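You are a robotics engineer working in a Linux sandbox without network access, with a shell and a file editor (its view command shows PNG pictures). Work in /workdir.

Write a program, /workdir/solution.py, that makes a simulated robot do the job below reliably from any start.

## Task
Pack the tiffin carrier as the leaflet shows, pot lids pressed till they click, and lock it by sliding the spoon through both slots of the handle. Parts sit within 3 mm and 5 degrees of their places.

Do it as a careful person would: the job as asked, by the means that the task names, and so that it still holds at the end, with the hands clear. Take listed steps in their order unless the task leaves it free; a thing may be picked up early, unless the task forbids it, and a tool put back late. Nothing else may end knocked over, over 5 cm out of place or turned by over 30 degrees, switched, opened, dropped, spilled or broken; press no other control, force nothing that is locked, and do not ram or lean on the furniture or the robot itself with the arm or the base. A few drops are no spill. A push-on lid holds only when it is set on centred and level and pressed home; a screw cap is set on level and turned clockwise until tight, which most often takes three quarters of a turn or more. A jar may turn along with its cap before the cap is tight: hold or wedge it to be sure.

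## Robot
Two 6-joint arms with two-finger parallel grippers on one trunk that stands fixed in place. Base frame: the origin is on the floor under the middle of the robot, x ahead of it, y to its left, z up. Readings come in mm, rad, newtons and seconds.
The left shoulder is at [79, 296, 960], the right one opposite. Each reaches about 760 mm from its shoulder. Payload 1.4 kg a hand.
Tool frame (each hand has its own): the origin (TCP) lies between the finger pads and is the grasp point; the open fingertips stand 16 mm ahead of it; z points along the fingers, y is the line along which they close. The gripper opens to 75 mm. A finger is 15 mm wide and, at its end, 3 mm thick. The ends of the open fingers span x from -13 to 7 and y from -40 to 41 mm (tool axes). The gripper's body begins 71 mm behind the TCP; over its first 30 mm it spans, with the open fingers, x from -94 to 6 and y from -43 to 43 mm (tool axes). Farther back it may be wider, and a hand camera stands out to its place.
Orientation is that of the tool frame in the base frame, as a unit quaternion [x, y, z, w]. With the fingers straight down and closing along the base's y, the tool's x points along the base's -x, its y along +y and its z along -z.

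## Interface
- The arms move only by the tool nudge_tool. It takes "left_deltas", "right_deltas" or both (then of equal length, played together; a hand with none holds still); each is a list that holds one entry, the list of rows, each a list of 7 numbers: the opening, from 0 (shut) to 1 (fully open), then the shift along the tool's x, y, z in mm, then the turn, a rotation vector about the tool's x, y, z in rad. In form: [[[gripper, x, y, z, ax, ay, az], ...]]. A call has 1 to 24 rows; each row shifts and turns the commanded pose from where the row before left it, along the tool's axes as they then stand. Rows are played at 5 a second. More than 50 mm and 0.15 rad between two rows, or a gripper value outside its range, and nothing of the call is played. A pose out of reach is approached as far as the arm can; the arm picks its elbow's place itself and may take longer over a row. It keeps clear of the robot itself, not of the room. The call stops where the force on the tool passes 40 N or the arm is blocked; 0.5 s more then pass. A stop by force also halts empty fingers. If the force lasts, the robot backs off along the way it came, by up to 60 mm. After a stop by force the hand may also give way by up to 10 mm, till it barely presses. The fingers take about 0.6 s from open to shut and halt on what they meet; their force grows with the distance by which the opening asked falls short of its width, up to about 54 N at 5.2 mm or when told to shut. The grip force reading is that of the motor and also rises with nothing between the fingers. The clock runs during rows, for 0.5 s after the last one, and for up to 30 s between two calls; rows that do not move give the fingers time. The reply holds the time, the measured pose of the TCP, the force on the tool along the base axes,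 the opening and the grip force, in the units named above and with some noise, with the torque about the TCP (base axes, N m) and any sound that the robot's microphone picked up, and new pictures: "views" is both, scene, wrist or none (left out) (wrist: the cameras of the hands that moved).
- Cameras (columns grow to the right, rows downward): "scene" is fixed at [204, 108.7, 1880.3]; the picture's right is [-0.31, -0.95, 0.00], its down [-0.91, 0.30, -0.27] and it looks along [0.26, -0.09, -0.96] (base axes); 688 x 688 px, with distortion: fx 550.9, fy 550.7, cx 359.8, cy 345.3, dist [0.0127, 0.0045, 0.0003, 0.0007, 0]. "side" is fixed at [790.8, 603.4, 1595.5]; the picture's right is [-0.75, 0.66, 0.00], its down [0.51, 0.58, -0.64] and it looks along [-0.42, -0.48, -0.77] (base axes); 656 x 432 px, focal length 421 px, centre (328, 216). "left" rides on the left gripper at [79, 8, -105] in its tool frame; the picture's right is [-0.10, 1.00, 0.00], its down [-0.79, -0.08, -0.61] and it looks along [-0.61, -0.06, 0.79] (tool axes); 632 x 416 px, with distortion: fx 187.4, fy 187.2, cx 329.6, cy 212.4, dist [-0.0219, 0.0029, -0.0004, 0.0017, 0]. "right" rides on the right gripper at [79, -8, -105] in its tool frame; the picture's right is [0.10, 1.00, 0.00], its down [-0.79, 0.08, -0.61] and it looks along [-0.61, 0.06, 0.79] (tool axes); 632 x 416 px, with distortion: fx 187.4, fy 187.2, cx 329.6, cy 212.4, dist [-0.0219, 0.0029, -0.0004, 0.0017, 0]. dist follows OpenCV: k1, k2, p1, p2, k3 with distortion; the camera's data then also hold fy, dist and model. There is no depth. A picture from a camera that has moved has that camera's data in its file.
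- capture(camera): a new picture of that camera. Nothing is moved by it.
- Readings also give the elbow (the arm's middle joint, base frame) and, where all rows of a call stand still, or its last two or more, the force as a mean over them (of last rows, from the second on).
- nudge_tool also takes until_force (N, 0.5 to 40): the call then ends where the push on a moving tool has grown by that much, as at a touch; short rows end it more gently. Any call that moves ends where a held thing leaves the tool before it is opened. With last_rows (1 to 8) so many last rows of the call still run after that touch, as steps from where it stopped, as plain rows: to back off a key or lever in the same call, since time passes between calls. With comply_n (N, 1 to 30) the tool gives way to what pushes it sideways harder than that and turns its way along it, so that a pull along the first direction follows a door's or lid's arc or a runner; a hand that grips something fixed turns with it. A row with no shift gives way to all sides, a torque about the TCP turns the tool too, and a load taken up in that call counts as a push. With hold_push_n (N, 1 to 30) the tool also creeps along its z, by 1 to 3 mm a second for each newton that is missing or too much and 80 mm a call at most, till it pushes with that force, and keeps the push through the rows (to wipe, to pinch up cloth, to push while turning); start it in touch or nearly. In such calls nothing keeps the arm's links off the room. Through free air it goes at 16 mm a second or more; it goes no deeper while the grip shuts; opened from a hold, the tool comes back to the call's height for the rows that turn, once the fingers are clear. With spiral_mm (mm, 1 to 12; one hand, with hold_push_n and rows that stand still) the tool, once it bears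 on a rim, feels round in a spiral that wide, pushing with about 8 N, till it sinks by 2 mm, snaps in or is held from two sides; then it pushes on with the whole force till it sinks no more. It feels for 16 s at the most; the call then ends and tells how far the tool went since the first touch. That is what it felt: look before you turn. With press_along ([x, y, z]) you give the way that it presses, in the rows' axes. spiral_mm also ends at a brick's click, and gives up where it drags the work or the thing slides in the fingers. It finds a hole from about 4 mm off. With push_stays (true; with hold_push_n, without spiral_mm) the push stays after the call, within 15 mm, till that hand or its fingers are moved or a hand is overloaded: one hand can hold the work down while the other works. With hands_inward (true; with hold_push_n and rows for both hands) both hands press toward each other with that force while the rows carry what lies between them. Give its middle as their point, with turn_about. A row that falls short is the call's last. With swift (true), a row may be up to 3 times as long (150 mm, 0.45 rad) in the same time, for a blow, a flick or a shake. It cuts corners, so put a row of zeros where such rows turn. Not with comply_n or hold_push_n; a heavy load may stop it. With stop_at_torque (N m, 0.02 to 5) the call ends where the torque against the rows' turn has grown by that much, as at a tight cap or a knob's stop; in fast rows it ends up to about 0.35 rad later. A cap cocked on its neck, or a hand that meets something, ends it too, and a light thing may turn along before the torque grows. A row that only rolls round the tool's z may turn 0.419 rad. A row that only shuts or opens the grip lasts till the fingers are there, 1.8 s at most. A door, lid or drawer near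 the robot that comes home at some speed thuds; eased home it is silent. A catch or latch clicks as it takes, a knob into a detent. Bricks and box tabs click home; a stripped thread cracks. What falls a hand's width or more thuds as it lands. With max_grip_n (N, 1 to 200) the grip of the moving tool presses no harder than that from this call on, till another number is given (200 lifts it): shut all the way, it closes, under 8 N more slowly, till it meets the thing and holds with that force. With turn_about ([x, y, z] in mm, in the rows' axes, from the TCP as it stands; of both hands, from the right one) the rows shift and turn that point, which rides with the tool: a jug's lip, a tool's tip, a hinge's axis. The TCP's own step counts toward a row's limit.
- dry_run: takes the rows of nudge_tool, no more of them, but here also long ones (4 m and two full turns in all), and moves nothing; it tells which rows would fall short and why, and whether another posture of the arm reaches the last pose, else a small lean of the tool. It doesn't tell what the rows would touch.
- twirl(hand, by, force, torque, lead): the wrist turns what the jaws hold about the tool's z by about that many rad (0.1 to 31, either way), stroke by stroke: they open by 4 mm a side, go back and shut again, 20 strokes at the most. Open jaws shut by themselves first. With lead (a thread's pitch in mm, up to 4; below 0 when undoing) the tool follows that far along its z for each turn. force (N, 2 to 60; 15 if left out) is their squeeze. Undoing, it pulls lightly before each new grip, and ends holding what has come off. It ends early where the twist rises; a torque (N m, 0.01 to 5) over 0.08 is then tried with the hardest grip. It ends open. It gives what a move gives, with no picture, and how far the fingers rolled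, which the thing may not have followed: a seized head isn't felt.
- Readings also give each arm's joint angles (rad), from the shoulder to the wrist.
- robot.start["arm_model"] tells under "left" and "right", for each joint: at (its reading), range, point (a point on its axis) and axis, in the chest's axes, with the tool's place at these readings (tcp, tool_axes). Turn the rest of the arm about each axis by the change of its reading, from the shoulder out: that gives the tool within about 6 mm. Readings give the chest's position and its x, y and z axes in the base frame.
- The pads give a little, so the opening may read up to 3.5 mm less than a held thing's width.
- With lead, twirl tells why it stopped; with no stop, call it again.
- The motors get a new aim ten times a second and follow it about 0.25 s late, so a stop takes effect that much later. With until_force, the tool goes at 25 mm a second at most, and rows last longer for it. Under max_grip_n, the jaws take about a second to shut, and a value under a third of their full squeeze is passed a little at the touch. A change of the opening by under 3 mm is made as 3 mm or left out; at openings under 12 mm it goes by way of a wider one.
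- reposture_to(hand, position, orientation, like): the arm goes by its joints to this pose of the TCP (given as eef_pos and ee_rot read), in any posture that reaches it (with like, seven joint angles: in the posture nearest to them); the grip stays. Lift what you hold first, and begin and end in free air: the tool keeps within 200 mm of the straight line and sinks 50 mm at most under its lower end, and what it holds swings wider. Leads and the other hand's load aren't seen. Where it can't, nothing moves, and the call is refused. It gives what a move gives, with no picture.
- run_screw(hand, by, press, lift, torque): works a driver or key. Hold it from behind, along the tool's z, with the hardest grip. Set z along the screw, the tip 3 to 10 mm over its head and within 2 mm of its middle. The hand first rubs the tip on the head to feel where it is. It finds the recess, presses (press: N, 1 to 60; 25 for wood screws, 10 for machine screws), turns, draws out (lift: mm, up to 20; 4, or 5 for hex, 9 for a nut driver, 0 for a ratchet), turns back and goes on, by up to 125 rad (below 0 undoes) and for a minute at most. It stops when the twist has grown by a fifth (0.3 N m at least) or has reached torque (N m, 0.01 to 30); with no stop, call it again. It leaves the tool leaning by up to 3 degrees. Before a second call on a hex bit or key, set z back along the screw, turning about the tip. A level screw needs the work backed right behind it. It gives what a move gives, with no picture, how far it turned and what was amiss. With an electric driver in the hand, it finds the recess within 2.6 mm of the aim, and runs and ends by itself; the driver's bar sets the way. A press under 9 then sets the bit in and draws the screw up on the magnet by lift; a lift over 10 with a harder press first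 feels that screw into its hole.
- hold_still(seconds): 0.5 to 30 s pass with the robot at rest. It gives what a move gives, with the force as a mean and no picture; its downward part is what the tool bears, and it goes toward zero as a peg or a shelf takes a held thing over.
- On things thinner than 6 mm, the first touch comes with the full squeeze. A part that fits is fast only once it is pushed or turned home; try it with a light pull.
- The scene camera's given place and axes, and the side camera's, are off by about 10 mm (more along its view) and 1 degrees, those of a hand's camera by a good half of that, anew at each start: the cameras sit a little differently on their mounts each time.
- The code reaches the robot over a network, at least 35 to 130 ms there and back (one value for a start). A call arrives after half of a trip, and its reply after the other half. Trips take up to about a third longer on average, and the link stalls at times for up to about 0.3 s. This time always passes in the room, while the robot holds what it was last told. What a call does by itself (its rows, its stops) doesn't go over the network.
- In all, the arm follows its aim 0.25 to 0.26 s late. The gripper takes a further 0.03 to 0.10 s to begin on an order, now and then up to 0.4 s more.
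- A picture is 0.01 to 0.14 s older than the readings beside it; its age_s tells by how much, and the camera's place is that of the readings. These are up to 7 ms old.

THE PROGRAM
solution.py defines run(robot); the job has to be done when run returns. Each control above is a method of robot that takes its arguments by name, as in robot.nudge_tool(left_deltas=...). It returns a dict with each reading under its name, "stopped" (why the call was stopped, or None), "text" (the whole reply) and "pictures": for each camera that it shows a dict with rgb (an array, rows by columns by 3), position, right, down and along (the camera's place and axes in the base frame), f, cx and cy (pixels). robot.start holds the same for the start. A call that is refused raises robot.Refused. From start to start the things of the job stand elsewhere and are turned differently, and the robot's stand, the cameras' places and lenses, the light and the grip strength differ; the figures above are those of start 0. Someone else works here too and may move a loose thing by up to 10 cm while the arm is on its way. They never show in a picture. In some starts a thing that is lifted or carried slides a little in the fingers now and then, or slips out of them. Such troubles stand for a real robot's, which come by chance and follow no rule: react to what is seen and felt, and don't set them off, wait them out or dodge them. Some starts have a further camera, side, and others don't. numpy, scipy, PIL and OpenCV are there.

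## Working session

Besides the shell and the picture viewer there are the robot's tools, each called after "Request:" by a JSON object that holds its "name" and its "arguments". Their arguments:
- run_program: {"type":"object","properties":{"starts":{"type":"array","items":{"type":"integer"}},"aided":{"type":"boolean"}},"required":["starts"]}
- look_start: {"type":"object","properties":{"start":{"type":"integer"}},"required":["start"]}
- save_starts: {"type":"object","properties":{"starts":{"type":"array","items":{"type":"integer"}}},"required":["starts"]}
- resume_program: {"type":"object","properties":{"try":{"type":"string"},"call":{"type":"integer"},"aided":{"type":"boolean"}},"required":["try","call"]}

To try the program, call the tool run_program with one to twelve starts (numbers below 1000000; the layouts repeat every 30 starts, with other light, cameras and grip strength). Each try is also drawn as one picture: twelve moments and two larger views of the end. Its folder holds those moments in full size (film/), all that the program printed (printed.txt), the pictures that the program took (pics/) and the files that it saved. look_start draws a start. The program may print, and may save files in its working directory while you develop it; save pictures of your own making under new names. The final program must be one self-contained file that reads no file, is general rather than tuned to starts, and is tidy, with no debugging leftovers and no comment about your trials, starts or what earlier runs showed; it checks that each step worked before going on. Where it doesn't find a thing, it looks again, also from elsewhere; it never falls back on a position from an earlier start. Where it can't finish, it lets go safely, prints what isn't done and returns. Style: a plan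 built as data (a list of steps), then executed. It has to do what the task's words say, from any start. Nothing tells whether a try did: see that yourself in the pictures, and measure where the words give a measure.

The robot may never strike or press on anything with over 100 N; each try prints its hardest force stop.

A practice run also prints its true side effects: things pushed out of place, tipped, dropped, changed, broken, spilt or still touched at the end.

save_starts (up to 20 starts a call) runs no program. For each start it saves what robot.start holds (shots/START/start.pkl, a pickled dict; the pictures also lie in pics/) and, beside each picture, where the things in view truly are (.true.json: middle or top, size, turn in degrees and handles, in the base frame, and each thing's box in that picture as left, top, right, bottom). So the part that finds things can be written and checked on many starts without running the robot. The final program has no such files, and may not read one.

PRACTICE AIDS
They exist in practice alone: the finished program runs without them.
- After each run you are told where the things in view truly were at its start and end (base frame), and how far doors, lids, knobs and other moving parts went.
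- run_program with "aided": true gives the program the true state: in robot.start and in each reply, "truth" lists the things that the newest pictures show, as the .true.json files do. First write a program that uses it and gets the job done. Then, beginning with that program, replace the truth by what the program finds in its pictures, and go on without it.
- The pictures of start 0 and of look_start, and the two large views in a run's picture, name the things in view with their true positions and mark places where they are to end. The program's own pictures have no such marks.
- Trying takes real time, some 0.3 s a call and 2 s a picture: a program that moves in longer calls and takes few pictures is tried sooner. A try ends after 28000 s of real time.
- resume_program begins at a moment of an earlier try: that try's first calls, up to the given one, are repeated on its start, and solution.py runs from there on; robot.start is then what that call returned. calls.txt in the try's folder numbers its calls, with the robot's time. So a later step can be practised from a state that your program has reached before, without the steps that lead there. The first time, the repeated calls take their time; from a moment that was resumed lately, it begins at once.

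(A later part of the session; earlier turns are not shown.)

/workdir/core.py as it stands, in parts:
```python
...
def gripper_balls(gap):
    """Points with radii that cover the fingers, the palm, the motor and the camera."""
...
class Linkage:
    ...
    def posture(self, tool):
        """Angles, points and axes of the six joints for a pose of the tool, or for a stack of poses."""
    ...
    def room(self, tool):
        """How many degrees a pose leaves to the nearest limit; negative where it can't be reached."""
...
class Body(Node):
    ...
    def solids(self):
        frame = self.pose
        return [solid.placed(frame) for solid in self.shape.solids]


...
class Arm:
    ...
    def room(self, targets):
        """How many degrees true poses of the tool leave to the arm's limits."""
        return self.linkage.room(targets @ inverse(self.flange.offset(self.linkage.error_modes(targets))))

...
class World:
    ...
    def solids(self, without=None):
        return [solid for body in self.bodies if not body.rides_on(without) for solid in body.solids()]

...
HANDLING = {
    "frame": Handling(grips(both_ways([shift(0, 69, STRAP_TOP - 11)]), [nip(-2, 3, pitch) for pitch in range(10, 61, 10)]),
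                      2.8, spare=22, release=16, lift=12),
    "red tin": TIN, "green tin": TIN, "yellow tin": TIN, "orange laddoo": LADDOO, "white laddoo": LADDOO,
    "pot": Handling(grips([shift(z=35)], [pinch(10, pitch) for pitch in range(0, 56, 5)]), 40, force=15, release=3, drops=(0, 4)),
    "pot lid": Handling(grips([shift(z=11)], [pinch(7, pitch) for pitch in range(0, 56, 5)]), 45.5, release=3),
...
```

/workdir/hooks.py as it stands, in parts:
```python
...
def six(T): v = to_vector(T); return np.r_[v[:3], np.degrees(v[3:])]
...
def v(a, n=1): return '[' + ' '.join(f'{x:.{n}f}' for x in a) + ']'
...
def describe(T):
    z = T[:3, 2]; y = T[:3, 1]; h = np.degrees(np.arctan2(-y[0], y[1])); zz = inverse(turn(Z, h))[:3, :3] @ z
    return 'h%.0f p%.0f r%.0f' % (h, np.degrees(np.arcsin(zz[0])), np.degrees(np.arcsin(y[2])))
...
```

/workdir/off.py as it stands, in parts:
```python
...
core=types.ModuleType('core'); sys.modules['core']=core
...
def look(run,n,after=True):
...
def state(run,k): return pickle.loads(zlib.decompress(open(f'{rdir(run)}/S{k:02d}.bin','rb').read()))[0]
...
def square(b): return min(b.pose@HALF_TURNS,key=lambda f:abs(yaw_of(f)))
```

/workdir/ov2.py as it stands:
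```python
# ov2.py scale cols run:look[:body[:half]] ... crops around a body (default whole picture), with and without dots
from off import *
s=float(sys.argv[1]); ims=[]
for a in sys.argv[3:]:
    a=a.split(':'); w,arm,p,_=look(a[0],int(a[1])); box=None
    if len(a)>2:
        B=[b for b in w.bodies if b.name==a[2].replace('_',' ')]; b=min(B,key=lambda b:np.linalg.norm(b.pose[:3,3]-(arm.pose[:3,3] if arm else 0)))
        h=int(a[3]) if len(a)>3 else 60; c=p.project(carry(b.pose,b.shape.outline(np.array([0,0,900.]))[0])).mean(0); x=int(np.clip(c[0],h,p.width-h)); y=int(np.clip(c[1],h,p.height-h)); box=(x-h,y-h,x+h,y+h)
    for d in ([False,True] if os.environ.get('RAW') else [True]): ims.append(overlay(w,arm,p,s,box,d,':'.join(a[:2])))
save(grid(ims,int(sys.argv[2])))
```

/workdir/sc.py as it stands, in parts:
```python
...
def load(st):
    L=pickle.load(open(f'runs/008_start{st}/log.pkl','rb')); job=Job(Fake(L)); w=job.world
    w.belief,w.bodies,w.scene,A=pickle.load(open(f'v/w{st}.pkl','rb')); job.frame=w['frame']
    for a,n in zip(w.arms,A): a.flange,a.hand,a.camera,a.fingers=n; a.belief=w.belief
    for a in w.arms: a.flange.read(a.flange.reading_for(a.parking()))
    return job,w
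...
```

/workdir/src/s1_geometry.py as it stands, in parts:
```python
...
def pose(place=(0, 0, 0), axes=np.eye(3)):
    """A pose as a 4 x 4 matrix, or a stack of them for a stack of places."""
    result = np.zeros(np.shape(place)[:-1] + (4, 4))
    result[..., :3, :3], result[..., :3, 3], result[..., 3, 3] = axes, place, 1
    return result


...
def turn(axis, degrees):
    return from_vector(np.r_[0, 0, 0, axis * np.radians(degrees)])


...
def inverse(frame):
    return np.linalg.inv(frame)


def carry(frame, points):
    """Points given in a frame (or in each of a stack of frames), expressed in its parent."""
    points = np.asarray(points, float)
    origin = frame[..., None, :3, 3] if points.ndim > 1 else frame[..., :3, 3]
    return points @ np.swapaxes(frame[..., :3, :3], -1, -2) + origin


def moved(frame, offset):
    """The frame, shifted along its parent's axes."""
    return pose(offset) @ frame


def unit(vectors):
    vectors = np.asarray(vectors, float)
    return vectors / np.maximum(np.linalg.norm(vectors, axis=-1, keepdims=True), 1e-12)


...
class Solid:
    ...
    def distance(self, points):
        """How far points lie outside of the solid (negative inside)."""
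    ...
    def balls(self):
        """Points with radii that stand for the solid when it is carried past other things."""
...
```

```bash
cd /workdir; export OMP_NUM_THREADS=1; cat > t2.py <<'E'
from off import *
print=core._print
w,arm,p,_=look('026_start33',56,False); part=arm.load; F=square(w['frame']); print(six(F))
job=state('026_start33',8); home=[b for b in job.world.bodies if b.name=='pot lid' and b.parent is None][0].pose
g=[g for g in HANDLING['pot lid'].grips if abs(g[0,3]+7.2)<.1][0]
S=np.array([(x,y,z) for y in (-69,69) for x,z in [(x,z) for x in (-13,0,13) for z in range(100,201,10)]+[(-8,210),(0,210),(8,210)]],float)
for k,h in enumerate(part.shape.turns):
  for hold in inverse(part.local),g:
    T=home@h@hold
    if arm.room(np.array([T,moved(T,55*Z)])).min()>1.5:
        print(k,describe(T),T[:3,3])
        for pos in (428.9,-194.6,836.9),(453.5,-192.9,836.3),(477.8,-192.6,835.5),(479.5,-192.1,822.7),(479.4,-193,783):
          for FF in F,pose((559,17,759))@turn(Z,2):
            T=pose(pos,T[:3,:3]); ang,pts,ax=arm.linkage.posture(T)
            L=np.eye(4); L[:3,3]=pts[4]; l=unit(pts[4]-pts[3]); L[:3,2]=l; L[:3,1]=ax[4]; L[:3,0]=np.cross(ax[4],l)
            P=carry(inverse(L)@FF,S); B=arm.linkage.balls(T[None])[0]; d=np.linalg.norm(carry(FF,S)[:,None]-B[:,:3],axis=-1)-B[:,3]; k=d.min(1).argmin()
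            print('  ',pos,P[k],'%.0f'%d.min(),d.min(0).argmin(),np.degrees(ang[3:]))
        sys.exit()
E
python3 t2.py; python3 - <<'E'
import pickle,numpy as np
s=pickle.load(open('/workdir/shots/0/start.pkl','rb')); m=s['arm_model']['right']
for k in m: print(k,np.round(m[k],2).tolist() if not isinstance(m[k],str) else m[k])
E
```

```text
[541.6  16.1 759.6  -0.1   0.4  -9.7]
10 h-80 p45 r0 [ 479.3 -192.4  779.4]
   (428.9, -194.6, 836.9) [  2.7 122.8 -11.7] 24 3 [ 83.4 -42.3 115.2]
   (428.9, -194.6, 836.9) [-14.  146.9 -18.4] 50 3 [ 83.4 -42.3 115.2]
   (453.5, -192.9, 836.3) [ 15.2 100.9  -3.3] 4 3 [ 85.7 -42.7 113.4]
   (453.5, -192.9, 836.3) [ -0.9 125.5  -9.6] 26 3 [ 85.7 -42.7 113.4]
   (477.8, -192.6, 835.5) [24.9 80.5 -6.8] -7 3 [ 88.4 -43.  111.6]
   (477.8, -192.6, 835.5) [ 12.3 104.2  -1.9] 6 3 [ 88.4 -43.  111.6]
   (479.5, -192.1, 822.7) [28.2 74.1 -7.9] -8 3 [ 86.5 -43.1 111.5]
   (479.5, -192.1, 822.7) [ 12.6  99.2 -13.8] 3 3 [ 86.5 -43.1 111.5]
   (479.4, -193, 783) [29.1 74.3 -7.6] -7 3 [ 80.  -43.1 111.4]
   (479.4, -193, 783) [ 13.6  99.7 -13.5] 4 3 [ 80.  -43.1 111.4]
at [-0.37, 0.1, 0.0, 1.62, 1.42, 1.58, -0.37]
range [[-2.58, 3.02], [-1.54, 2.06], [0.0, 0.0], [0.03, 3.05], [-1.54, 1.54], [0.03, 3.11], [-2.06, 2.06]]
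point [[60.0, -300.0, -40.9], [78.6, -307.3, 0.0], [78.6, -307.3, 0.0], [103.4, -317.0, 262.7], [337.4, -408.5, 284.6], [374.1, -422.9, 210.5], [337.2, -408.8, 175.3]]
axis [[0.0, 0.0, 1.0], [0.36, 0.93, 0.0], [0.0, 0.0, 0.0], [0.36, 0.93, 0.0], [0.36, 0.93, 0.0], [-0.93, 0.36, 0.0], [-0.0, -0.01, -1.0]]Traceback (most recent call last):
  File "<stdin>", line 3, in <module>
    return _wrapfunc(a, 'round', decimals=decimals, out=out)
    return _wrapit(obj, method, *args, **kwds)
    result = getattr(arr, method)(*args, **kwds)
numpy._core._exceptions._UFuncOutputCastingError: Cannot cast ufunc 'multiply' output from dtype('float64') to dtype('bool') with casting rule 'same_kind'
```

```bash
cd /workdir; export OMP_NUM_THREADS=1; cat > t2.py <<'E'
from off import *
print=core._print
def near(arm,T,F):
    G_=gripper_balls(arm.gap); B=np.r_[np.c_[carry(T,G_[:,:3]),G_[:,3]],arm.linkage.balls(T[None])[0]]
    out=[]
    for sol in F.solids()[2::2]:
        d=sol.distance(B[:,:3])-B[:,3]; k=d.argmin(); out.append('%.0f %s'%(d[k],v(carry(inverse(T),B[k,:3]),0)))
    return out
w,arm,p,_=look('026_start34',38,False); F=w['frame']; T=arm.pose
for a in np.linspace(0,1,9):
    P=np.array([440.2,-95.5,952.3])*(1-a)+a*T[:3,3]; print(P,near(arm,pose(P,T[:3,:3]),F))
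w0,arm0,_,_=look('026_start34',37,False); arm.passed=[]
for n in 37,38,40,43,46,47:
    w,a,p,_=look('026_start34',n,False); print(n,describe(a.pose),a.pose[:3,3],six(square(w['frame'])))
E
python3 t2.py;  python3 ov2.py 1.25 2 026_start34:38 026_start34:39 026_start34:42 026_start34:45
```

```text
[440.2 -95.5 952.3] ['45 [-18 -26 0]', '13 [90 0 -113]']
[446.2 -95.4 940. ] ['38 [-27 -27 -12]', '14 [90 -0 -113]']
[452.3 -95.3 927.6] ['32 [-27 -27 -12]', '16 [90 -0 -113]']
[458.3 -95.3 915.3] ['28 [-27 -27 -12]', '16 [40 -0 -120]']
[464.4 -95.2 903. ] ['24 [-27 -27 -12]', '12 [-3 36 -75]']
[470.4 -95.1 890.6] ['19 [-62 -27 -42]', '11 [-3 36 -75]']
[476.5 -95.  878.3] ['14 [-79 -27 -49]', '11 [-3 36 -75]']
[482.5 -94.9 865.9] ['8 [-81 -27 -49]', '13 [-3 36 -75]']
[488.6 -94.9 853.6] ['4 [-91 -27 -56]', '15 [-3 36 -75]']
37 h30 p45 r-1 [ 428.8 -290.7  834.9] [ 491.8 -121.4  759.     0.     0.1  -19. ]
38 h111 p46 r-0 [488.6 -94.9 853.6] [ 491.9 -121.4  758.9    0.     0.1  -19. ]
40 h102 p44 r1 [488.4 -84.1 835.9] [ 485.8 -111.5  759.    -0.     0.2  -28.3]
43 h90 p44 r0 [488.7 -65.6 825. ] [480.5 -93.6 758.5  -0.1   0.1 -40.1]
46 h90 p44 r-0 [490.1 -64.3 824.1] [491.4 -87.9 758.7  -0.2   0.  -34.3]
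47 h90 p44 r-0 [491.3 -64.  824.7] [495.5 -86.5 758.7  -0.2   0.1 -39.3]
```

View /workdir/v/m0.png

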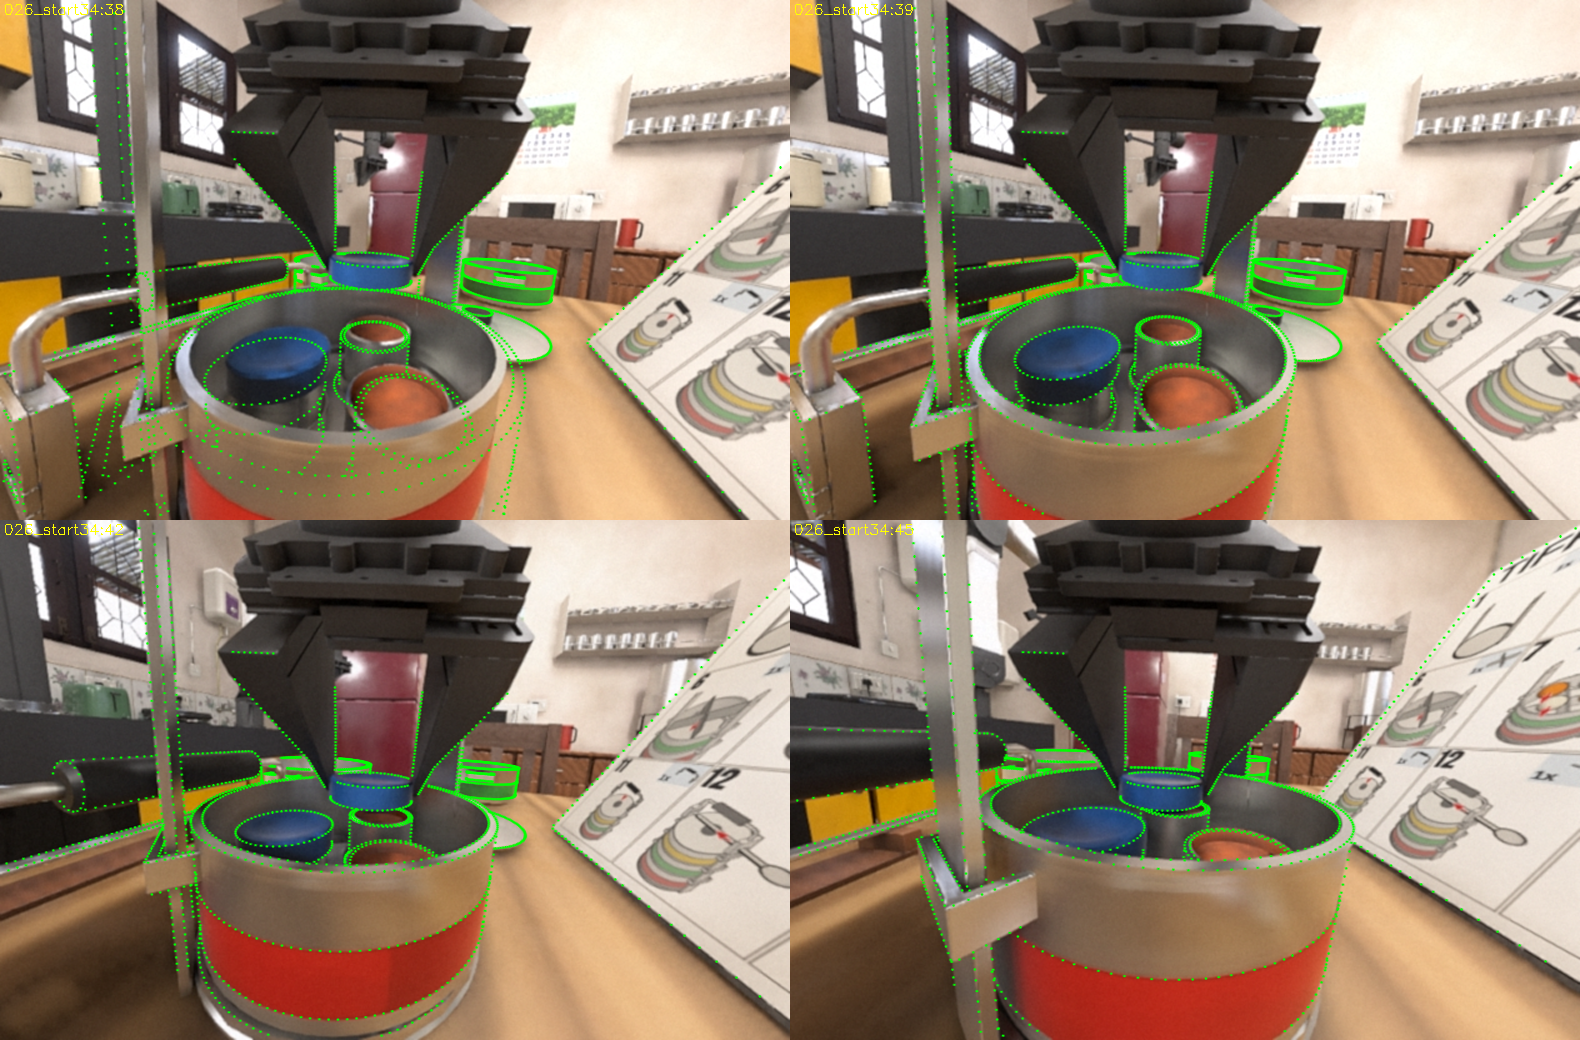

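```bash
cd /workdir; export OMP_NUM_THREADS=1; cat > t2.py <<'E'
from off import *
print=core._print
def near(arm,T,F):
    G_=gripper_balls(arm.gap); B=np.r_[np.c_[carry(T,G_[:,:3]),G_[:,3]],arm.linkage.balls(T[None])[0]]
    out=[]
    for sol in F.solids()[2:]:
        d=sol.distance(B[:,:3])-B[:,3]; k=d.argmin(); out.append('%.0f %s'%(d[k],v(carry(inverse(T),B[k,:3]),0)))
    return out
for run,L in ('026_start34',((38,0),(39,1),(40,0),(42,1),(43,0),(45,1),(46,1))),('024_start2',((32,1),(33,1),(34,1),(35,0),(36,1),(37,0),(38,1),(39,1))):
  for n,a in L:
    w,arm,p,_=look(run,n,a); T=arm.pose; F=square(w['frame'])
    print(n,describe(T),T[:3,3],six(F)[[0,1,5]],*[carry(inverse(T)@F,np.array([x,67.6,z]))for z in (200,170) for x in (-13.,13)],near(arm,T,w['frame']))
E
python3 t2.py; python3 lg.py 024_start2 6 6 150-172 | cut -c1-200
```

```text
38 h111 p46 r-0 [488.6 -94.9 853.6] [ 491.9 -121.4  -19. ] [-99.1 -27.4 -49.3] [-87.4 -47.3 -61.2] [-77.7 -27.4 -28.3] [-65.9 -47.3 -40.2] ['4 [-91 -27 -56]', '4 [-83 -36 -75]', '15 [-3 36 -75]', '13 [-44 -0 -166]']
39 h111 p46 r0 [488.1 -95.7 854.2] [ 485.8 -111.5  -28.3] [-102.7  -35.4  -45. ] [-88.8 -52.4 -59. ] [-81.3 -35.4 -24. ] [-67.4 -52.3 -38. ] ['10 [-83 -36 -75]', '9 [-83 -36 -75]', '8 [-3 36 -75]', '24 [-44 -0 -120]']
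40 h102 p44 r1 [488.4 -84.1 835.9] [ 485.8 -111.5  -28.3] [-109.6  -24.8  -65.7] [-97.6 -44.7 -77.4] [-88.9 -25.  -44. ] [-76.9 -44.9 -55.7] ['-1 [-83 -36 -75]', '3 [-83 -36 -75]', '11 [-44 -0 -166]', '8 [-44 -0 -166]']
42 h102 p44 r1 [488.3 -84.9 835.2] [480.5 -93.6 -40.1] [-118.1  -34.7  -57.9] [-103.5  -50.8  -72.1] [-97.4 -34.9 -36.2] [-82.7 -51.1 -50.4] ['9 [-83 -36 -75]', '12 [-83 -36 -75]', '7 [-3 36 -75]', '26 [-44 -0 -166]']
43 h90 p44 r0 [488.7 -65.6 825. ] [480.5 -93.6 -40.1] [-115.8  -24.9  -73.9] [-103.8  -44.8  -85.5] [-95.  -25.  -52.3] [-83.  -45.  -63.9] ['-2 [-83 -36 -75]', '11 [-83 -36 -75]', '6 [-44 -0 -166]', '6 [-44 -0 -166]']
45 h90 p44 r0 [488.9 -65.9 825.5] [491.4 -87.9 -34.3] [-122.3  -29.4  -67.1] [-111.8  -50.9  -77.3] [-101.5  -29.5  -45.5] [-91.  -51.  -55.7] ['10 [-91 -27 -56]', '19 [-83 -36 -75]', '-10 [-44 -0 -166]', '-11 [-44 -0 -166]']
46 h90 p44 r-0 [490.  -64.9 823.3] [495.5 -86.5 -39.3] [-122.   -39.   -70.1] [-110.2  -59.2  -81.4] [-101.2  -38.9  -48.5] [-89.3 -59.  -59.8] ['12 [-83 -36 -75]', '21 [-83 -36 -75]', '-10 [-44 -0 -166]', '-10 [-44 -0 -166]']
32 h119 p45 r-1 [425.8  -2.2 856. ] [438.  -23.2 -12.4] [-97.3 -37.6 -46.7] [-84.9 -57.  -58.8] [-75.9 -37.1 -25.6] [-63.5 -56.5 -37.8] ['11 [-91 -27 -56]', '10 [-83 -36 -75]', '8 [-3 36 -75]', '10 [-44 0 -166]']
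33 h119 p45 r-1 [425.8  -2.2 856. ] [430.2 -20.  -23.5] [-96.3 -43.  -47.9] [-81.5 -58.7 -62.5] [-74.9 -42.5 -26.8] [-60.2 -58.2 -41.4] ['11 [-83 -36 -75]', '9 [-83 -36 -75]', '8 [-3 36 -75]', '23 [-44 0 -120]']
34 h119 p45 r-1 [425.8  -2.2 856. ] [426.4 -19.3 -24.2] [-97.5 -40.8 -46.5] [-82.6 -56.2 -61.2] [-76.1 -40.3 -25.5] [-61.3 -55.7 -40.2] ['10 [-83 -36 -75]', '8 [-83 -36 -75]', '9 [-3 36 -75]', '25 [-44 -0 -120]']
35 h106 p47 r-1 [424.7   8.9 834.5] [426.4 -19.3 -24.2] [-112.1  -30.1  -61.4] [-100.3  -49.9  -73.4] [-90.3 -29.6 -40.8] [-78.5 -49.4 -52.9] ['5 [-83 -36 -75]', '8 [-83 -36 -75]', '4 [-44 0 -166]', '3 [-44 0 -166]']
36 h106 p47 r-1 [425.3   7.7 834.1] [421.9 -10.2 -31.8] [-116.6  -35.6  -57.1] [-103.1  -53.   -70.9] [-94.8 -35.1 -36.4] [-81.3 -52.5 -50.2] ['10 [-83 -36 -75]', '13 [-83 -36 -75]', '8 [-3 36 -75]', '15 [-44 0 -166]']
37 h99 p45 r-1 [423.4  18.6 825.5] [421.9 -10.2 -31.8] [-115.5  -30.9  -72.1] [-103.3  -50.6  -83.7] [-94.5 -30.3 -50.8] [-82.2 -50.1 -62.4] ['2 [-83 -36 -75]', '12 [-83 -36 -75]', '0 [-44 0 -166]', '0 [-44 0 -166]']
38 h99 p45 r-1 [423.5  17.6 826.1] [429.6  -6.3 -27.5] [-119.3  -34.7  -67.2] [-108.1  -55.7  -77.7] [-98.2 -34.1 -45.9] [-87.  -55.1 -56.4] ['10 [-91 -27 -56]', '17 [-83 -36 -75]', '-11 [-44 0 -166]', '-12 [-44 0 -166]']
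39 h99 p44 r-1 [424.4  18.3 823.7] [433.8  -3.  -31.6] [-120.3  -43.3  -69.3] [-107.9  -63.1  -80.8] [-99.3 -42.6 -47.9] [-86.9 -62.4 -59.3] ['14 [-83 -36 -75]', '22 [-83 -36 -75]', '-11 [-44 0 -166]', '-12 [-44 0 -166]']
STEP 6 pot lid call 145
WAY pot lid right cost 12.3 drop 0 from [ 379.9 -331.2  759. ] pick h-60 p45 r0 put h119 p45 r-0 grip [-7.2  0.  20.3]
c151 r2 [375.6 -325.8 809.6] lag [2.0 0.5 -0.9] 0.3 F [-1 1 1] g57.9
c152 r3 [376.8 -323.7 779.5] lag [1.3 -0.6 -0.4] 0.2 F [0 1 1] g57.9
c153 r2 [376.1 -324.4 779.3] lag [2.0 0.1 -0.2] 0.2 F [-0 -0 -1] g45.8
c154 r4 [376.8 -323.8 832.9] lag [0.7 -1.0 1.0] 0.4 F [-0 -0 -1] g45.8
c155 r17 [332.3 -89.4 968.2] lag [-0.2 0.6 1.0] 0.2 F [-0 0 0] g45.8
c156 r5 [341.0 -71.9 965.1] lag [0.7 -0.4 0.6] 0.3 F [-1 -0 -0] g45.8
c157 r5 [349.3 -55.0 961.5] lag [1.6 -0.4 1.1] 0.3 F [-1 0 -0] g45.8
c158 r5 [360.2 -38.2 957.6] lag [0.5 0 2.3] 0.3 F [-1 -0 -1] g45.8
c159 r5 [367.7 -22.3 954.6] lag [1.4 1.5 3.1] 0.1 F [-4 -0 -1] g45.8
c160 r5 [377.6 -2.4 954.6] lag [1.1 -0.1 0.8] 0.2 F [0 0 0] g45.8
c161 r5 [400.8 -3.0 903.8] lag [2.8 0.3 1.3] 0.3 F [-2 -1 -0] g45.8
c162 r5 [426.6 -1.5 855.5] lag [3.1 -1.7 -1.5] 0.4 F [-4 -2 0] g45.8
LOOK 32 c163 r h[-0.2 1.0 -0.5] fg0.50  | pot lid 167 s0.42 d[0 -0.2 0.9 0.2 1.4 0] | frame 589 s0.33 d[-1.2 -8.4 -0.1 -0.1 0 -0.7]
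LOOK 33 c163 r h[0 0 0] fg0.50  | pot lid 169 s0.42 d[0.1 0 0 0.1 0 0] | frame 679 s0.32 d[8.3 -1.4 0.1 -0.1 -0.1 -11.1]
LOOK 34 c163 r h[0 0 0] fg0.50  | pot lid 169 s0.42 d[0.1 0 0 0 0 0] | frame 691 s0.45 d[3.8 0.8 -0.1 0 0 -0.7]
c164 r4 [424.6 8.5 850.1] lag [3.3 -0.7 1.2] 0.8 F [0 -0 0] g45.8
c165 r2 [426.1 8.8 836.4] lag [1.6 -1.0 -0.1] 0.4 F [0 -0 1] g45.8
c166 r1 [425.7 8.7 835.1] lag [1.0 -1.0 1.0] 0.3 F [1 -0 1] g45.8
c167 r1 [424.7 8.9 834.5] lag [1.3 -1.1 2.1] 0.3 F [0 0 -0] g45.8
LOOK 35 c168 r h[1.1 -0.3 -0.5] fg0.48  | pot lid 171 s0.46 d[-0.6 0 -0.6 0.1 -2.0 0] | frame 480 s0.22 d[0.5 -2.9 0.1 0 0 -0.8]
LOOK 36 c168 r h[0.1 0 -0.2] fg0.48  | pot lid 171 s0.47 d[-0.2 0 0.1 0 -0.2 0] | frame 549 s0.38 d[7.3 -3.4 -0.3 0 0 -6.9]
c169 r2 [423.2 18.9 826.5] lag [1.6 0.1 0.6] 0.3 F [2 -3 0] g45.8   LEANT wrist 5}
c170 r1 [423.4 18.6 825.5] lag [1.7 0.5 0.7] 0.3 F [0 -4 3] g45.8   LEANT wrist 5}
LOOK 37 c171 r h[0.2 0.1 -0.9] fg0.49  | pot lid 209 s0.24 d[0 0 -0.1 -0.2 0 0] | pot lid 172 s0.43 d[0.1 0 0.2 0 -0.6 0] | frame 408 s0.23 d[-4.1 -6.9 -0.1 0 0.1 0.8]
LOOK 38 c171 r h[0.1 -0.1 -0.1] fg0.49  | pot lid 172 s0.42 d[-0.1 0 0 0 0 0] | frame 342 s0.38 d[-0.3 -0.5 -0.1 0 -0.1 3.5]
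c172 r2 [429.9 29.0 820.1] lag [1.0 -4.2 -5.8] 1.6 F [-3 -5 6] g45.8
!! pot lid: the pot lid does not go in
WAY pot lid right cost 13.8 drop 0 from [ 379.8 -191.3  759. ] pick h50 p35 r-0 put h30 p35 r0 grip [-5.9  0.  21.1]
```

```bash
cd /workdir; python3 lg.py 026_start31 11 11 | cut -c1-170 | sed -n '1,2p;10,42p'; python3 lg.py 026_start31 11 11 | grep 'WAY\|MISFIT\|TRUE\|!!' | cut -c1-170;  grep -h 'TRUE divider' runs/02[46]*/log.txt | cut -c1-140
```

```text
STEP 11 divider call 247
WAY divider right cost 7.3 drop 0 from [ 612.6 -237.5  758.6] pick h45 p40 r0 put h23 p40 r-0 grip [15.5 15.5 36.8]
c256 r4 [628.9 -221.2 847.9] lag [0 0.1 1.2] 0.4 F [5 0 -2] g1.5 T[600 -240 828 y0 t0]
c257 r22 [587.6 -39.6 918.1] lag [3.5 -0.1 0.5] 0.6 F [-2 -2 -2] g1.5 T[552 -50 900 y-21 t1]
LOOK 55 c258 r h[0 0.6 -0.6] fg0.57  | frame 645 s0.38 d[-0.1 1.0 0 -0.1 0 0.1] | divider 379 s0.42 d[-1.3 -1.9 0.3 -3.0 3.0 1.0]
c259 r2 [589.7 -40.9 916.8] lag [2.6 0.2 3.6] 0.7 F [-3 -2 -1] g1.5 T[555 -51 897 y-22 t4]
c260 r1 [590.5 -40.1 919.3] lag [2.3 -0.5 3.2] 0.4 F [2 2 -0] g1.5 T[557 -50 899 y-22 t5]
c261 r2 [590.6 -40.5 897.3] lag [2.0 -0.5 0.6] 0.5 F [0 1 1] g1.5 T[556 -50 878 y-22 t4]
c262 r1 [590.2 -40.6 894.6] lag [2.1 -0.5 1.5] 0.3 F [1 2 -0] g1.5 T[556 -51 874 y-22 t5]
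LOOK 56 c263 r h[0.4 0 0.1] fg0.58  | divider 364 s0.44 d[-0.5 -0.4 0 -0.8 0.8 -0.1]
c264 r2 [590.6 -40.1 872.7] lag [1.7 -1.1 -3.9] 0.3 F [-2 -0 8] g1.5 T[557 -50 854 y-22 t5]
c265 r1 [590.8 -40.3 871.8] lag [1.1 -1.4 -6.7] 0.3 F [-4 -2 8] g1.5 T[557 -50 854 y-22 t5]
c266 r1 [591.5 -40.2 874.7] lag [1.4 -0.5 -1.4] 0.4 F [-4 -2 -0] g1.5 T[558 -50 856 y-22 t5]
creep -> [-1.3 -0.6 -7.3] [0.3 0.2 -0.2] SHORT
c267 r2 [590.1 -40.8 893.3] lag [2.1 -0.3 2.5] 0.5 F [1 0 -1] g1.5 T[556 -51 874 y-22 t3]
LOOK 57 c268 r h[0.2 0 0.3] fg0.58  | divider 352 s0.48 d[-0.6 -0.6 0.7 -1.0 1.0 0.1]
c269 r1 [590.9 -38.9 893.9] lag [2.3 -0.1 3.6] 0.6 F [-1 -1 -0] g1.5 T[558 -51 874 y-22 t5]
c270 r2 [592.0 -39.1 872.1] lag [1.3 0.3 -1.7] 0.6 F [-4 -2 4] g1.5 T[559 -50 853 y-22 t6]
c271 r1 [592.2 -39.8 871.0] lag [0.5 1.3 -3.9] 1.0 F [-7 -3 6] g1.5 T[559 -50 853 y-22 t6]
c272 r1 [593.5 -39.2 870.6] lag [-1.6 1.5 -6.2] 1.6 F [-3 -1 8] g1.7 T[560 -49 852 y-23 t7]
c273 r1 [594.0 -39.9 872.7] lag [1.7 0.5 1.0] 0.7 F [-4 -3 0] g1.5 T[560 -50 853 y-22 t7]
creep -> [-2.9 1.2 -5.4] [-0.7 0.8 0.6] SHORT
c274 r2 [590.5 -41.3 894.3] lag [1.8 0.5 3.1] 0.5 F [2 0 -2] g1.5 T[556 -51 874 y-22 t3]
LOOK 58 c275 r h[0.6 0.3 0.3] fg0.59  | frame 603 s0.44 d[-1.4 -0.5 0 0 0 -0.1] | divider 345 s0.49 d[-0.3 -0.4 0.1 -0.5 0.3 -0.1]
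c276 r1 [591.7 -41.4 896.1] lag [1.9 0.2 2.6] 0.7 F [3 1 0] g1.5 T[558 -51 876 y-22 t6]
c277 r3 [592.8 -40.7 873.1] lag [0.8 -0.5 -3.0] 0.4 F [-1 -1 6] g1.5 T[559 -51 854 y-22 t6]
c278 r1 [593.4 -41.1 871.4] lag [-0.5 -0.7 -5.4] 0.5 F [-4 -2 8] g1.5 T[560 -50 854 y-23 t6]
c279 r1 [593.4 -41.1 872.9] lag [1.9 0.3 1.2] 0.5 F [-3 -1 3] g1.5 T[560 -50 854 y-23 t6]
creep -> [-1.7 -0.3 -5.4] [0.1 0.8 -0.7] SHORT
c280 r2 [590.8 -40.1 895.7] lag [1.2 -0.3 1.3] 0.2 F [-4 -1 -1] g1.5 T[557 -52 878 y-22 t2]
LOOK 59 c281 r h[-0.8 -1.2 -0.4] fg0.59  | frame 627 s0.44 d[0.5 -1.1 -0.1 0 0 0] | divider 335 s0.51 d[-0.6 -0.5 0.9 -0.6 0.8 0]
c282 r1 [593.1 -39.6 893.5] lag [1.7 0.2 3.0] 0.9 F [3 1 -1] g1.5 T[560 -51 873 y-22 t5]
c283 r1 [593.5 -39.3 894.0] lag [1.8 0 3.4] 0.8 F [2 1 -2] g1.5 T[560 -50 874 y-22 t5]
c284 r2 [594.3 -39.5 872.9] lag [0.9 0.3 -3.0] 0.4 F [-4 -1 5] g1.5 T[561 -50 854 y-22 t6]
c285 r1 [594.8 -40.1 871.4] lag [0 1.0 -5.8] 0.9 F [-3 -1 7] g1.7 T[561 -49 853 y-22 t7]
WAY divider right cost 7.3 drop 0 from [ 612.6 -237.5  758.6] pick h45 p40 r0 put h23 p40 r-0 grip [15.5 15.5 36.8]
!! divider: the divider does not go in
WAY divider right cost 8.3 drop 0 from [ 613.7 -237.   759. ] pick h43 p40 r0 put h24 p40 r0 grip [15.5 15.5 36.8]
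MISFIT divider [1.1 0.6] [-0.1 0.4 1.0 0.3 -0.5 0]
TRUE divider [0 0 -6.0] yaw 0 tilt 0 basetilt 0 est [-0.1 0.4 1.0 0.3 -0.5 0] goal [0 0 3.4]
  TRUE divider [-0.0 0.0 -6.0] yaw 90 tilt 1 basetilt 1 est [1.4 -1.2 1.1 0.0 0.2 -0.3] goal [0.0 0.0 3.4]
  TRUE divider [0.2 -1.0 -6.0] yaw -90 tilt 1 basetilt 1 est [-0.1 -0.5 0.4 0.1 -0.4 -0.1] goal [0.0 0.0 3.4]
  TRUE divider [0.7 -0.7 -6.0] yaw 1 tilt 1 basetilt 1 est [-0.3 -0.0 -0.1 0.7 -0.4 90.3] goal [0.0 0.0 3.4]
  TRUE divider [0.0 -2.0 -6.0] yaw -90 tilt 1 basetilt 1 est [-0.2 -0.7 0.8 0.2 -0.2 -89.6] goal [0.0 0.0 3.4]
  TRUE divider [0.8 1.2 -6.0] yaw -90 tilt 5 basetilt 5 est [-1.0 0.2 1.1 0.5 0.1 -0.3] goal [0.0 0.0 3.4]
  TRUE divider [-1.4 0.3 -6.0] yaw -90 tilt 1 basetilt 1 est [-0.9 0.7 0.8 -0.3 0.0 -0.4] goal [0.0 0.0 3.4]
  TRUE divider [0.0 0.0 -6.0] yaw 0 tilt 0 basetilt 0 est [-0.1 0.4 1.0 0.3 -0.5 0.0] goal [0.0 0.0 3.4]
  TRUE divider [0.1 1.0 -6.0] yaw -90 tilt 1 basetilt 1 est [-1.6 0.7 1.1 0.3 -0.0 -0.5] goal [0.0 0.0 3.4]
  TRUE divider [-1.0 -0.2 -6.0] yaw 89 tilt 1 basetilt 1 est [0.2 0.6 0.4 0.2 -0.1 -0.9] goal [0.0 0.0 3.4]
  TRUE divider [0.2 -1.0 -6.0] yaw 90 tilt 1 basetilt 1 est [-0.0 -1.0 0.3 0.1 -0.2 -0.2] goal [0.0 0.0 3.4]
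  TRUE divider [0.0 0.0 -6.0] yaw 90 tilt 3 basetilt 3 est [-0.9 0.1 0.8 0.3 -0.6 -0.5] goal [0.0 0.0 3.4]
  TRUE divider [0.0 0.0 -6.0] yaw 89 tilt 1 basetilt 1 est [-0.3 0.3 0.9 0.1 0.9 -90.3] goal [0.0 0.0 3.4]
```

```bash
cd /workdir; cat src/s5*.py; sed -n 1,30p src/s6*.py
```

```text
# ---------------------------------------------------------------- where things truly are

def doubt(across, up, tilt, yaw):
    """Standard deviations of a pose, from mm and degrees."""
    return np.r_[across, across, up, np.radians([tilt, tilt, yaw])]


class Belief:
    """The joint uncertainty of all estimated poses (a Kalman filter's covariance)."""

    def __init__(self):
        self.covariance = np.zeros((0, 0))
        self.nodes = []

    def enter(self, node, sizes):
        start = len(self.covariance)
        self.covariance = np.pad(self.covariance, (0, len(sizes)))
        self.nodes.append(node)
        node.slot = slice(start, start + len(sizes))
        self.loosen(node, np.diag(sizes))

    def loosen(self, node, motions, keep=1.0):
        """Keeps that share of a node's error and adds a fresh one, made of the motions in a matrix's columns."""
        self.covariance[node.slot] *= keep
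        self.covariance[:, node.slot] *= keep
        self.covariance[node.slot, node.slot] += motions @ motions.T

    def correct(self, change):
        for node in self.nodes:
            node.correct(change[node.slot])

    def jacobian(self, node):
        """How a node twists in the world with each of the estimated numbers."""
        result = np.zeros((6, len(self.covariance)))
        while node is not None:
            result[:, node.slot] = node.twists()
            node = node.parent
        return result


class Node:
    """A frame whose pose in its parent is estimated."""

    def __init__(self, belief, parent, local, sizes):
        self.parent, self.local = parent, local
        belief.enter(self, sizes)

    @property
    def pose(self):
        return self.local if self.parent is None else self.parent.pose @ self.local

    def twists(self):
        return adjoint(self.pose)

    def correct(self, change):
        self.local = self.local @ from_vector(change)

    def rides_on(self, other):
        return self is other or (self.parent is not None and self.parent.rides_on(other))


class Flange(Node):
    """Where an arm's tool stands, going by its reading and by the errors learned of that arm."""

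    def __init__(self, belief, linkage, reading):
        self.linkage, self.errors = linkage, np.zeros(len(linkage.ERROR_SIZES))
        super().__init__(belief, None, reading, linkage.ERROR_SIZES)
        self.read(reading)

    def read(self, reading):
        self.reading, self.modes = reading, self.linkage.error_modes(reading)
        self.correct(0)

    def offset(self, modes):
        centre = pose(self.linkage.wrist)
        return centre @ from_vector(modes @ self.errors) @ inverse(centre)

    def correct(self, change):
        self.errors = self.errors + change
        self.local = self.reading @ self.offset(self.modes)

    def twists(self):
        return adjoint(self.reading @ pose(self.linkage.wrist)) @ self.modes

    def reading_for(self, target):
        """The reading at which the tool truly stands at the target."""
        reading = target @ inverse(self.offset(self.modes))
        for _ in range(2):
            reading = target @ inverse(self.offset(self.linkage.error_modes(reading)))
        return reading


class Body(Node):
    """A node with a shape. After a look, `seen` is the length of its edges in view, `support` how well they fit."""

    def __init__(self, belief, name, shape, parent=None):
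        super().__init__(belief, parent, np.eye(4), np.zeros(6))
        self.shape, self.seen, self.support, self.colour = shape, 0.0, 0.0, None
        self.belief, self.name = belief, name

    def loosen(self, sizes, keep=1.0):
        self.belief.loosen(self, np.diag(sizes * self.shape.shown), keep)

    def may_have_moved(self, factor):
        """Allows for what can happen to the body between two looks, times a factor."""
        if self.parent is None:
            self.loosen(min(factor, max(3, self.shape.radius / 5)) * doubt(1.5, 0.1, 0.1, 1.5))
        elif isinstance(self.parent, Body):
            self.loosen(factor * doubt(0.3, 0.1, 0.1, 0.2))
        elif self.shape.globes:
            self.belief.loosen(self, factor * self.shape.slack * adjoint(inverse(self.local))[:, :3] * [0.7, 0.2, 0.7])
        else:
            in_the_jaws = adjoint(inverse(self.local)) * np.r_[1, 0.4, 1, np.radians([1, 2, 1])]
            self.belief.loosen(self, factor * self.shape.slack * self.shape.shown[:, None] * in_the_jaws)

    def settle(self, parent, frame, sizes):
        """Takes the body to be at that pose in the world, and to ride on the parent from now on."""
        self.parent, self.local = parent, frame if parent is None else inverse(parent.pose) @ frame
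        self.loosen(sizes, keep=0)

    def shows_well(self):
        return self.seen > 40 and self.support > 0.28 and (self.colour is None or self.colour > 0.35)

    def is_missing(self):
        """Whether the last picture had a good view of a loose body's place and showed nothing of it there."""
        in_view = self.parent is None and self.shape.radius > 0 and self.seen > max(110, 4 * self.shape.radius)
        return in_view and self.support < 0.15 and (self.colour is None or self.colour < 0.3)

    def solids(self):
        frame = self.pose
        return [solid.placed(frame) for solid in self.shape.solids]


class Sighting:
    """Brings the belief into line with the edges in one picture."""

    EDGE_WEIGHT = 0.35
    LEAST_SUPPORT = 0.22

    def __init__(self, belief, picture, camera, bodies, fingers=None):
        self.belief, self.picture, self.camera = belief, picture, camera
        self.bodies, self.fingers = bodies + [fingers] * (fingers is not None), fingers
        self.change = np.zeros(len(belief.covariance))
        self.random = np.random.default_rng(0)
        self.edges = {}

    def apply(self, change):
        self.belief.correct(change)
        self.change += change
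        self.picture.pose = self.camera.pose

    def pick_edges(self):
        """Keeps, of each body, the edge points that the camera can see."""
        self.picture.pose = self.camera.pose
        eye = self.picture.pose[:3, 3]
        solids = [solid for body in self.bodies for solid in body.solids()]
        outlines = [body.shape.outline(carry(inverse(body.pose), eye)) for body in self.bodies]
        owner = np.concatenate([np.full(len(points), k) for k, (points, _) in enumerate(outlines)])
        points = np.concatenate([carry(body.pose, points) for body, (points, _) in zip(self.bodies, outlines)])
        shown = self.picture.shows(points) | np.array([body is self.fingers for body in self.bodies])[owner]
        shown[shown] = ~hidden_by(solids, eye, points[shown])
        self.edges = {body: (points[shown[owner == k]], spans[shown[owner == k]])
                      for k, (body, (points, spans)) in enumerate(zip(self.bodies, outlines))
                      if shown[owner == k].sum() >= 6}
        return solids

    def linearise(self, body):
        """Pixels, normals and weights of a body's edge points, their flow, and the twist that drives it."""
        points, spans = self.edges[body]
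        frame = body.pose
        points = carry(frame, points)
        flow = self.picture.flow(points)
        tangents = np.einsum("nij,nj->ni", flow[..., :3], spans @ frame[:3, :3].T)
        weights = np.minimum(np.linalg.norm(tangents, axis=1) / 3, 1)
        twist = self.belief.jacobian(body) - self.belief.jacobian(self.camera)
        return self.picture.project(points), unit(tangents[:, ::-1] * [1, -1]), weights, flow, twist

    def search(self, bodies, covariance):
        """Tries many poses of the bodies within their doubt and moves to the best. Returns the doubt left."""
        parts = [self.linearise(body) for body in bodies if body in self.edges]
        if not parts:
            return covariance
        pixels, normals, weights = (np.concatenate([part[k] for part in parts]) for k in range(3))
        slopes = np.concatenate([flow @ twist for *_, flow, twist in parts])
        chosen = np.searchsorted(np.cumsum(weights), np.linspace(0.01, 0.999, 300) * weights.sum())
        pixels, normals, slopes = pixels[chosen], normals[chosen], slopes[chosen]
        flat = slopes.reshape(2 * len(chosen), -1)
        values, vectors = np.linalg.eigh(covariance)
        root = vectors * np.sqrt(np.maximum(values, 0))
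        _, sizes, ways = np.linalg.svd(flat @ root, full_matrices=False)
        modes, sizes = root @ ways[:6].T, sizes[:6] / np.sqrt(len(chosen)) + 1e-6
        if sizes[0] < 0.7:
            return covariance
        moves, best, width = (flat @ modes).T, np.zeros((1, 6)), np.full(6, 1.4)
        for sigma in [s for s in (8, 4, 2) if s < sizes[0]] + [1, 1]:
            tries = best[self.random.integers(len(best), size=1500)] + self.random.normal(size=(1500, 6)) * width
            tries[:len(best)], tries[-1] = best, 0
            scores = self.picture.edge_score(pixels + (tries @ moves).reshape(len(tries), -1, 2), normals, sigma)
            merit = scores.mean(1) - dot(tries, tries) * 0.15 / (weights.sum() + 10)
            best, width = tries[np.argsort(-merit)[:20]], np.minimum(0.7, 0.5 * sigma / sizes)
        self.apply(modes @ best[0])
        return covariance - (modes * (sizes ** 2 / (sizes ** 2 + 0.1))) @ modes.T

    def refine(self, bodies, sigmas):
        """Draws the bodies' edges to the nearest ones in the picture. Returns the covariance after that."""
        prior = posterior = self.belief.covariance
        bodies = [body for body in bodies if body in self.edges]
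        for sigma in sigmas if bodies else ():
            information, pull = np.zeros_like(prior), np.zeros(len(prior))
            for body in bodies:
                pixels, normals, weights, flow, twist = self.linearise(body)
                offsets, clear = self.picture.edges_across(pixels, normals, int(2.5 * sigma + 1))
                near = clear * np.exp(-0.5 * (offsets / sigma) ** 2)
                total = near.sum(1)
                trust = weights * np.minimum(total, 1) * total / (total + 0.15)
                body.seen, body.support = 3 * weights.sum(), trust.sum() / weights.sum()
                slopes = np.einsum("ni,nij->nj", normals, flow)
                trusted = slopes.T * trust * self.EDGE_WEIGHT
                information += twist.T @ (trusted @ slopes) @ twist
                pull += twist.T @ (trusted @ (dot(near, offsets) / np.maximum(total, 1e-9)))
            posterior = np.linalg.solve(np.eye(len(prior)) + prior @ information, prior)
            self.apply(posterior @ (pull + information @ self.change) - self.change)
        return (posterior + posterior.T) / 2

    def judge_colours(self, solids):
        for body in self.bodies:
            spots = carry(body.pose, body.shape.spots)
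            spots = spots[self.picture.shows(spots) & ~hidden_by(solids, self.picture.pose[:3, 3], spots)]
            enough = len(spots) >= 3 and body.shape.colour != "steel"
            body.colour = self.picture.likeness(body.shape.colour, self.picture.project(spots)).mean() if enough else None

    def run(self, groups):
        """Each group of bodies is first searched for as one. Bodies that don't fit are left as they were."""
        for body in self.bodies:
            body.seen = body.support = 0.0
        left = self.belief.covariance
        self.pick_edges()
        for group in groups:
            left = self.search(group, left)
        self.pick_edges()
        for body in sorted(self.edges, key=lambda body: -len(self.edges[body][0])):
            left = self.search([body], left)
        self.refine(self.bodies, (1.3, 1.0))
        solids = self.pick_edges()
        self.refine(self.bodies, (0.9, 0.7, 0.7))
        self.judge_colours(solids)
        fitting = [body for body in self.edges if body.support > self.LEAST_SUPPORT]
        if fitting:
            self.belief.covariance = self.refine(fitting, (0.7, 0.7, 0.7))
        else:
            self.apply(-self.change.copy())


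# ---------------------------------------------------------------- finding things on the table

class Search:
    """Scores a shape at every place and heading on a patch of the table, in several pictures at once."""

    CELL, LEVEL, BORDER = 3.0, 4.0, 75
    TANGENTS = np.r_[[turn(Z, k * 180 / DIRECTIONS)[:3, 0] for k in range(DIRECTIONS)], [Z]]

    def __init__(self, pictures, low, high, height):
        margin = self.BORDER * self.CELL
        xs, ys = (np.arange(low[k] - margin, high[k] + margin, self.CELL) for k in (0, 1))
        self.cells = np.stack(np.meshgrid(xs, ys, [height], indexing="ij"), -1)[:, :, 0].astype(np.float32)
        self.places = self.window(self.cells, (0, 0))
        self.pictures, self.views, self.layers, self.found = pictures, {}, {}, {}

    def window(self, image, offset):
        i, j = self.BORDER + np.clip(np.round(np.asarray(offset[:2]) / self.CELL).astype(int), -self.BORDER, self.BORDER)
        return image[i:i + image.shape[0] - 2 * self.BORDER, j:j + image.shape[1] - 2 * self.BORDER]

    def view(self, picture, level):
        """The cells' pixels at a height, their slopes along x, y and z, and how well the picture shows them."""
        if (picture, level) not in self.views:
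            pixels, above = (picture.project(self.cells + (level * self.LEVEL + z) * Z).astype(np.float32) for z in (0, 1))
            slopes = np.stack([*np.gradient(pixels, self.CELL, axis=(0, 1)), above - pixels], -1)
            area = np.abs(slopes[..., 0, 0] * slopes[..., 1, 1] - slopes[..., 0, 1] * slopes[..., 1, 0])
            self.views[picture, level] = pixels, slopes, picture.sample(picture.free, pixels) * np.minimum(4 * area, 1)
        return self.views[picture, level]

    def layer(self, level, sought):
        """How clearly a colour, or an edge along one of TANGENTS, shows at a height over each cell."""
```

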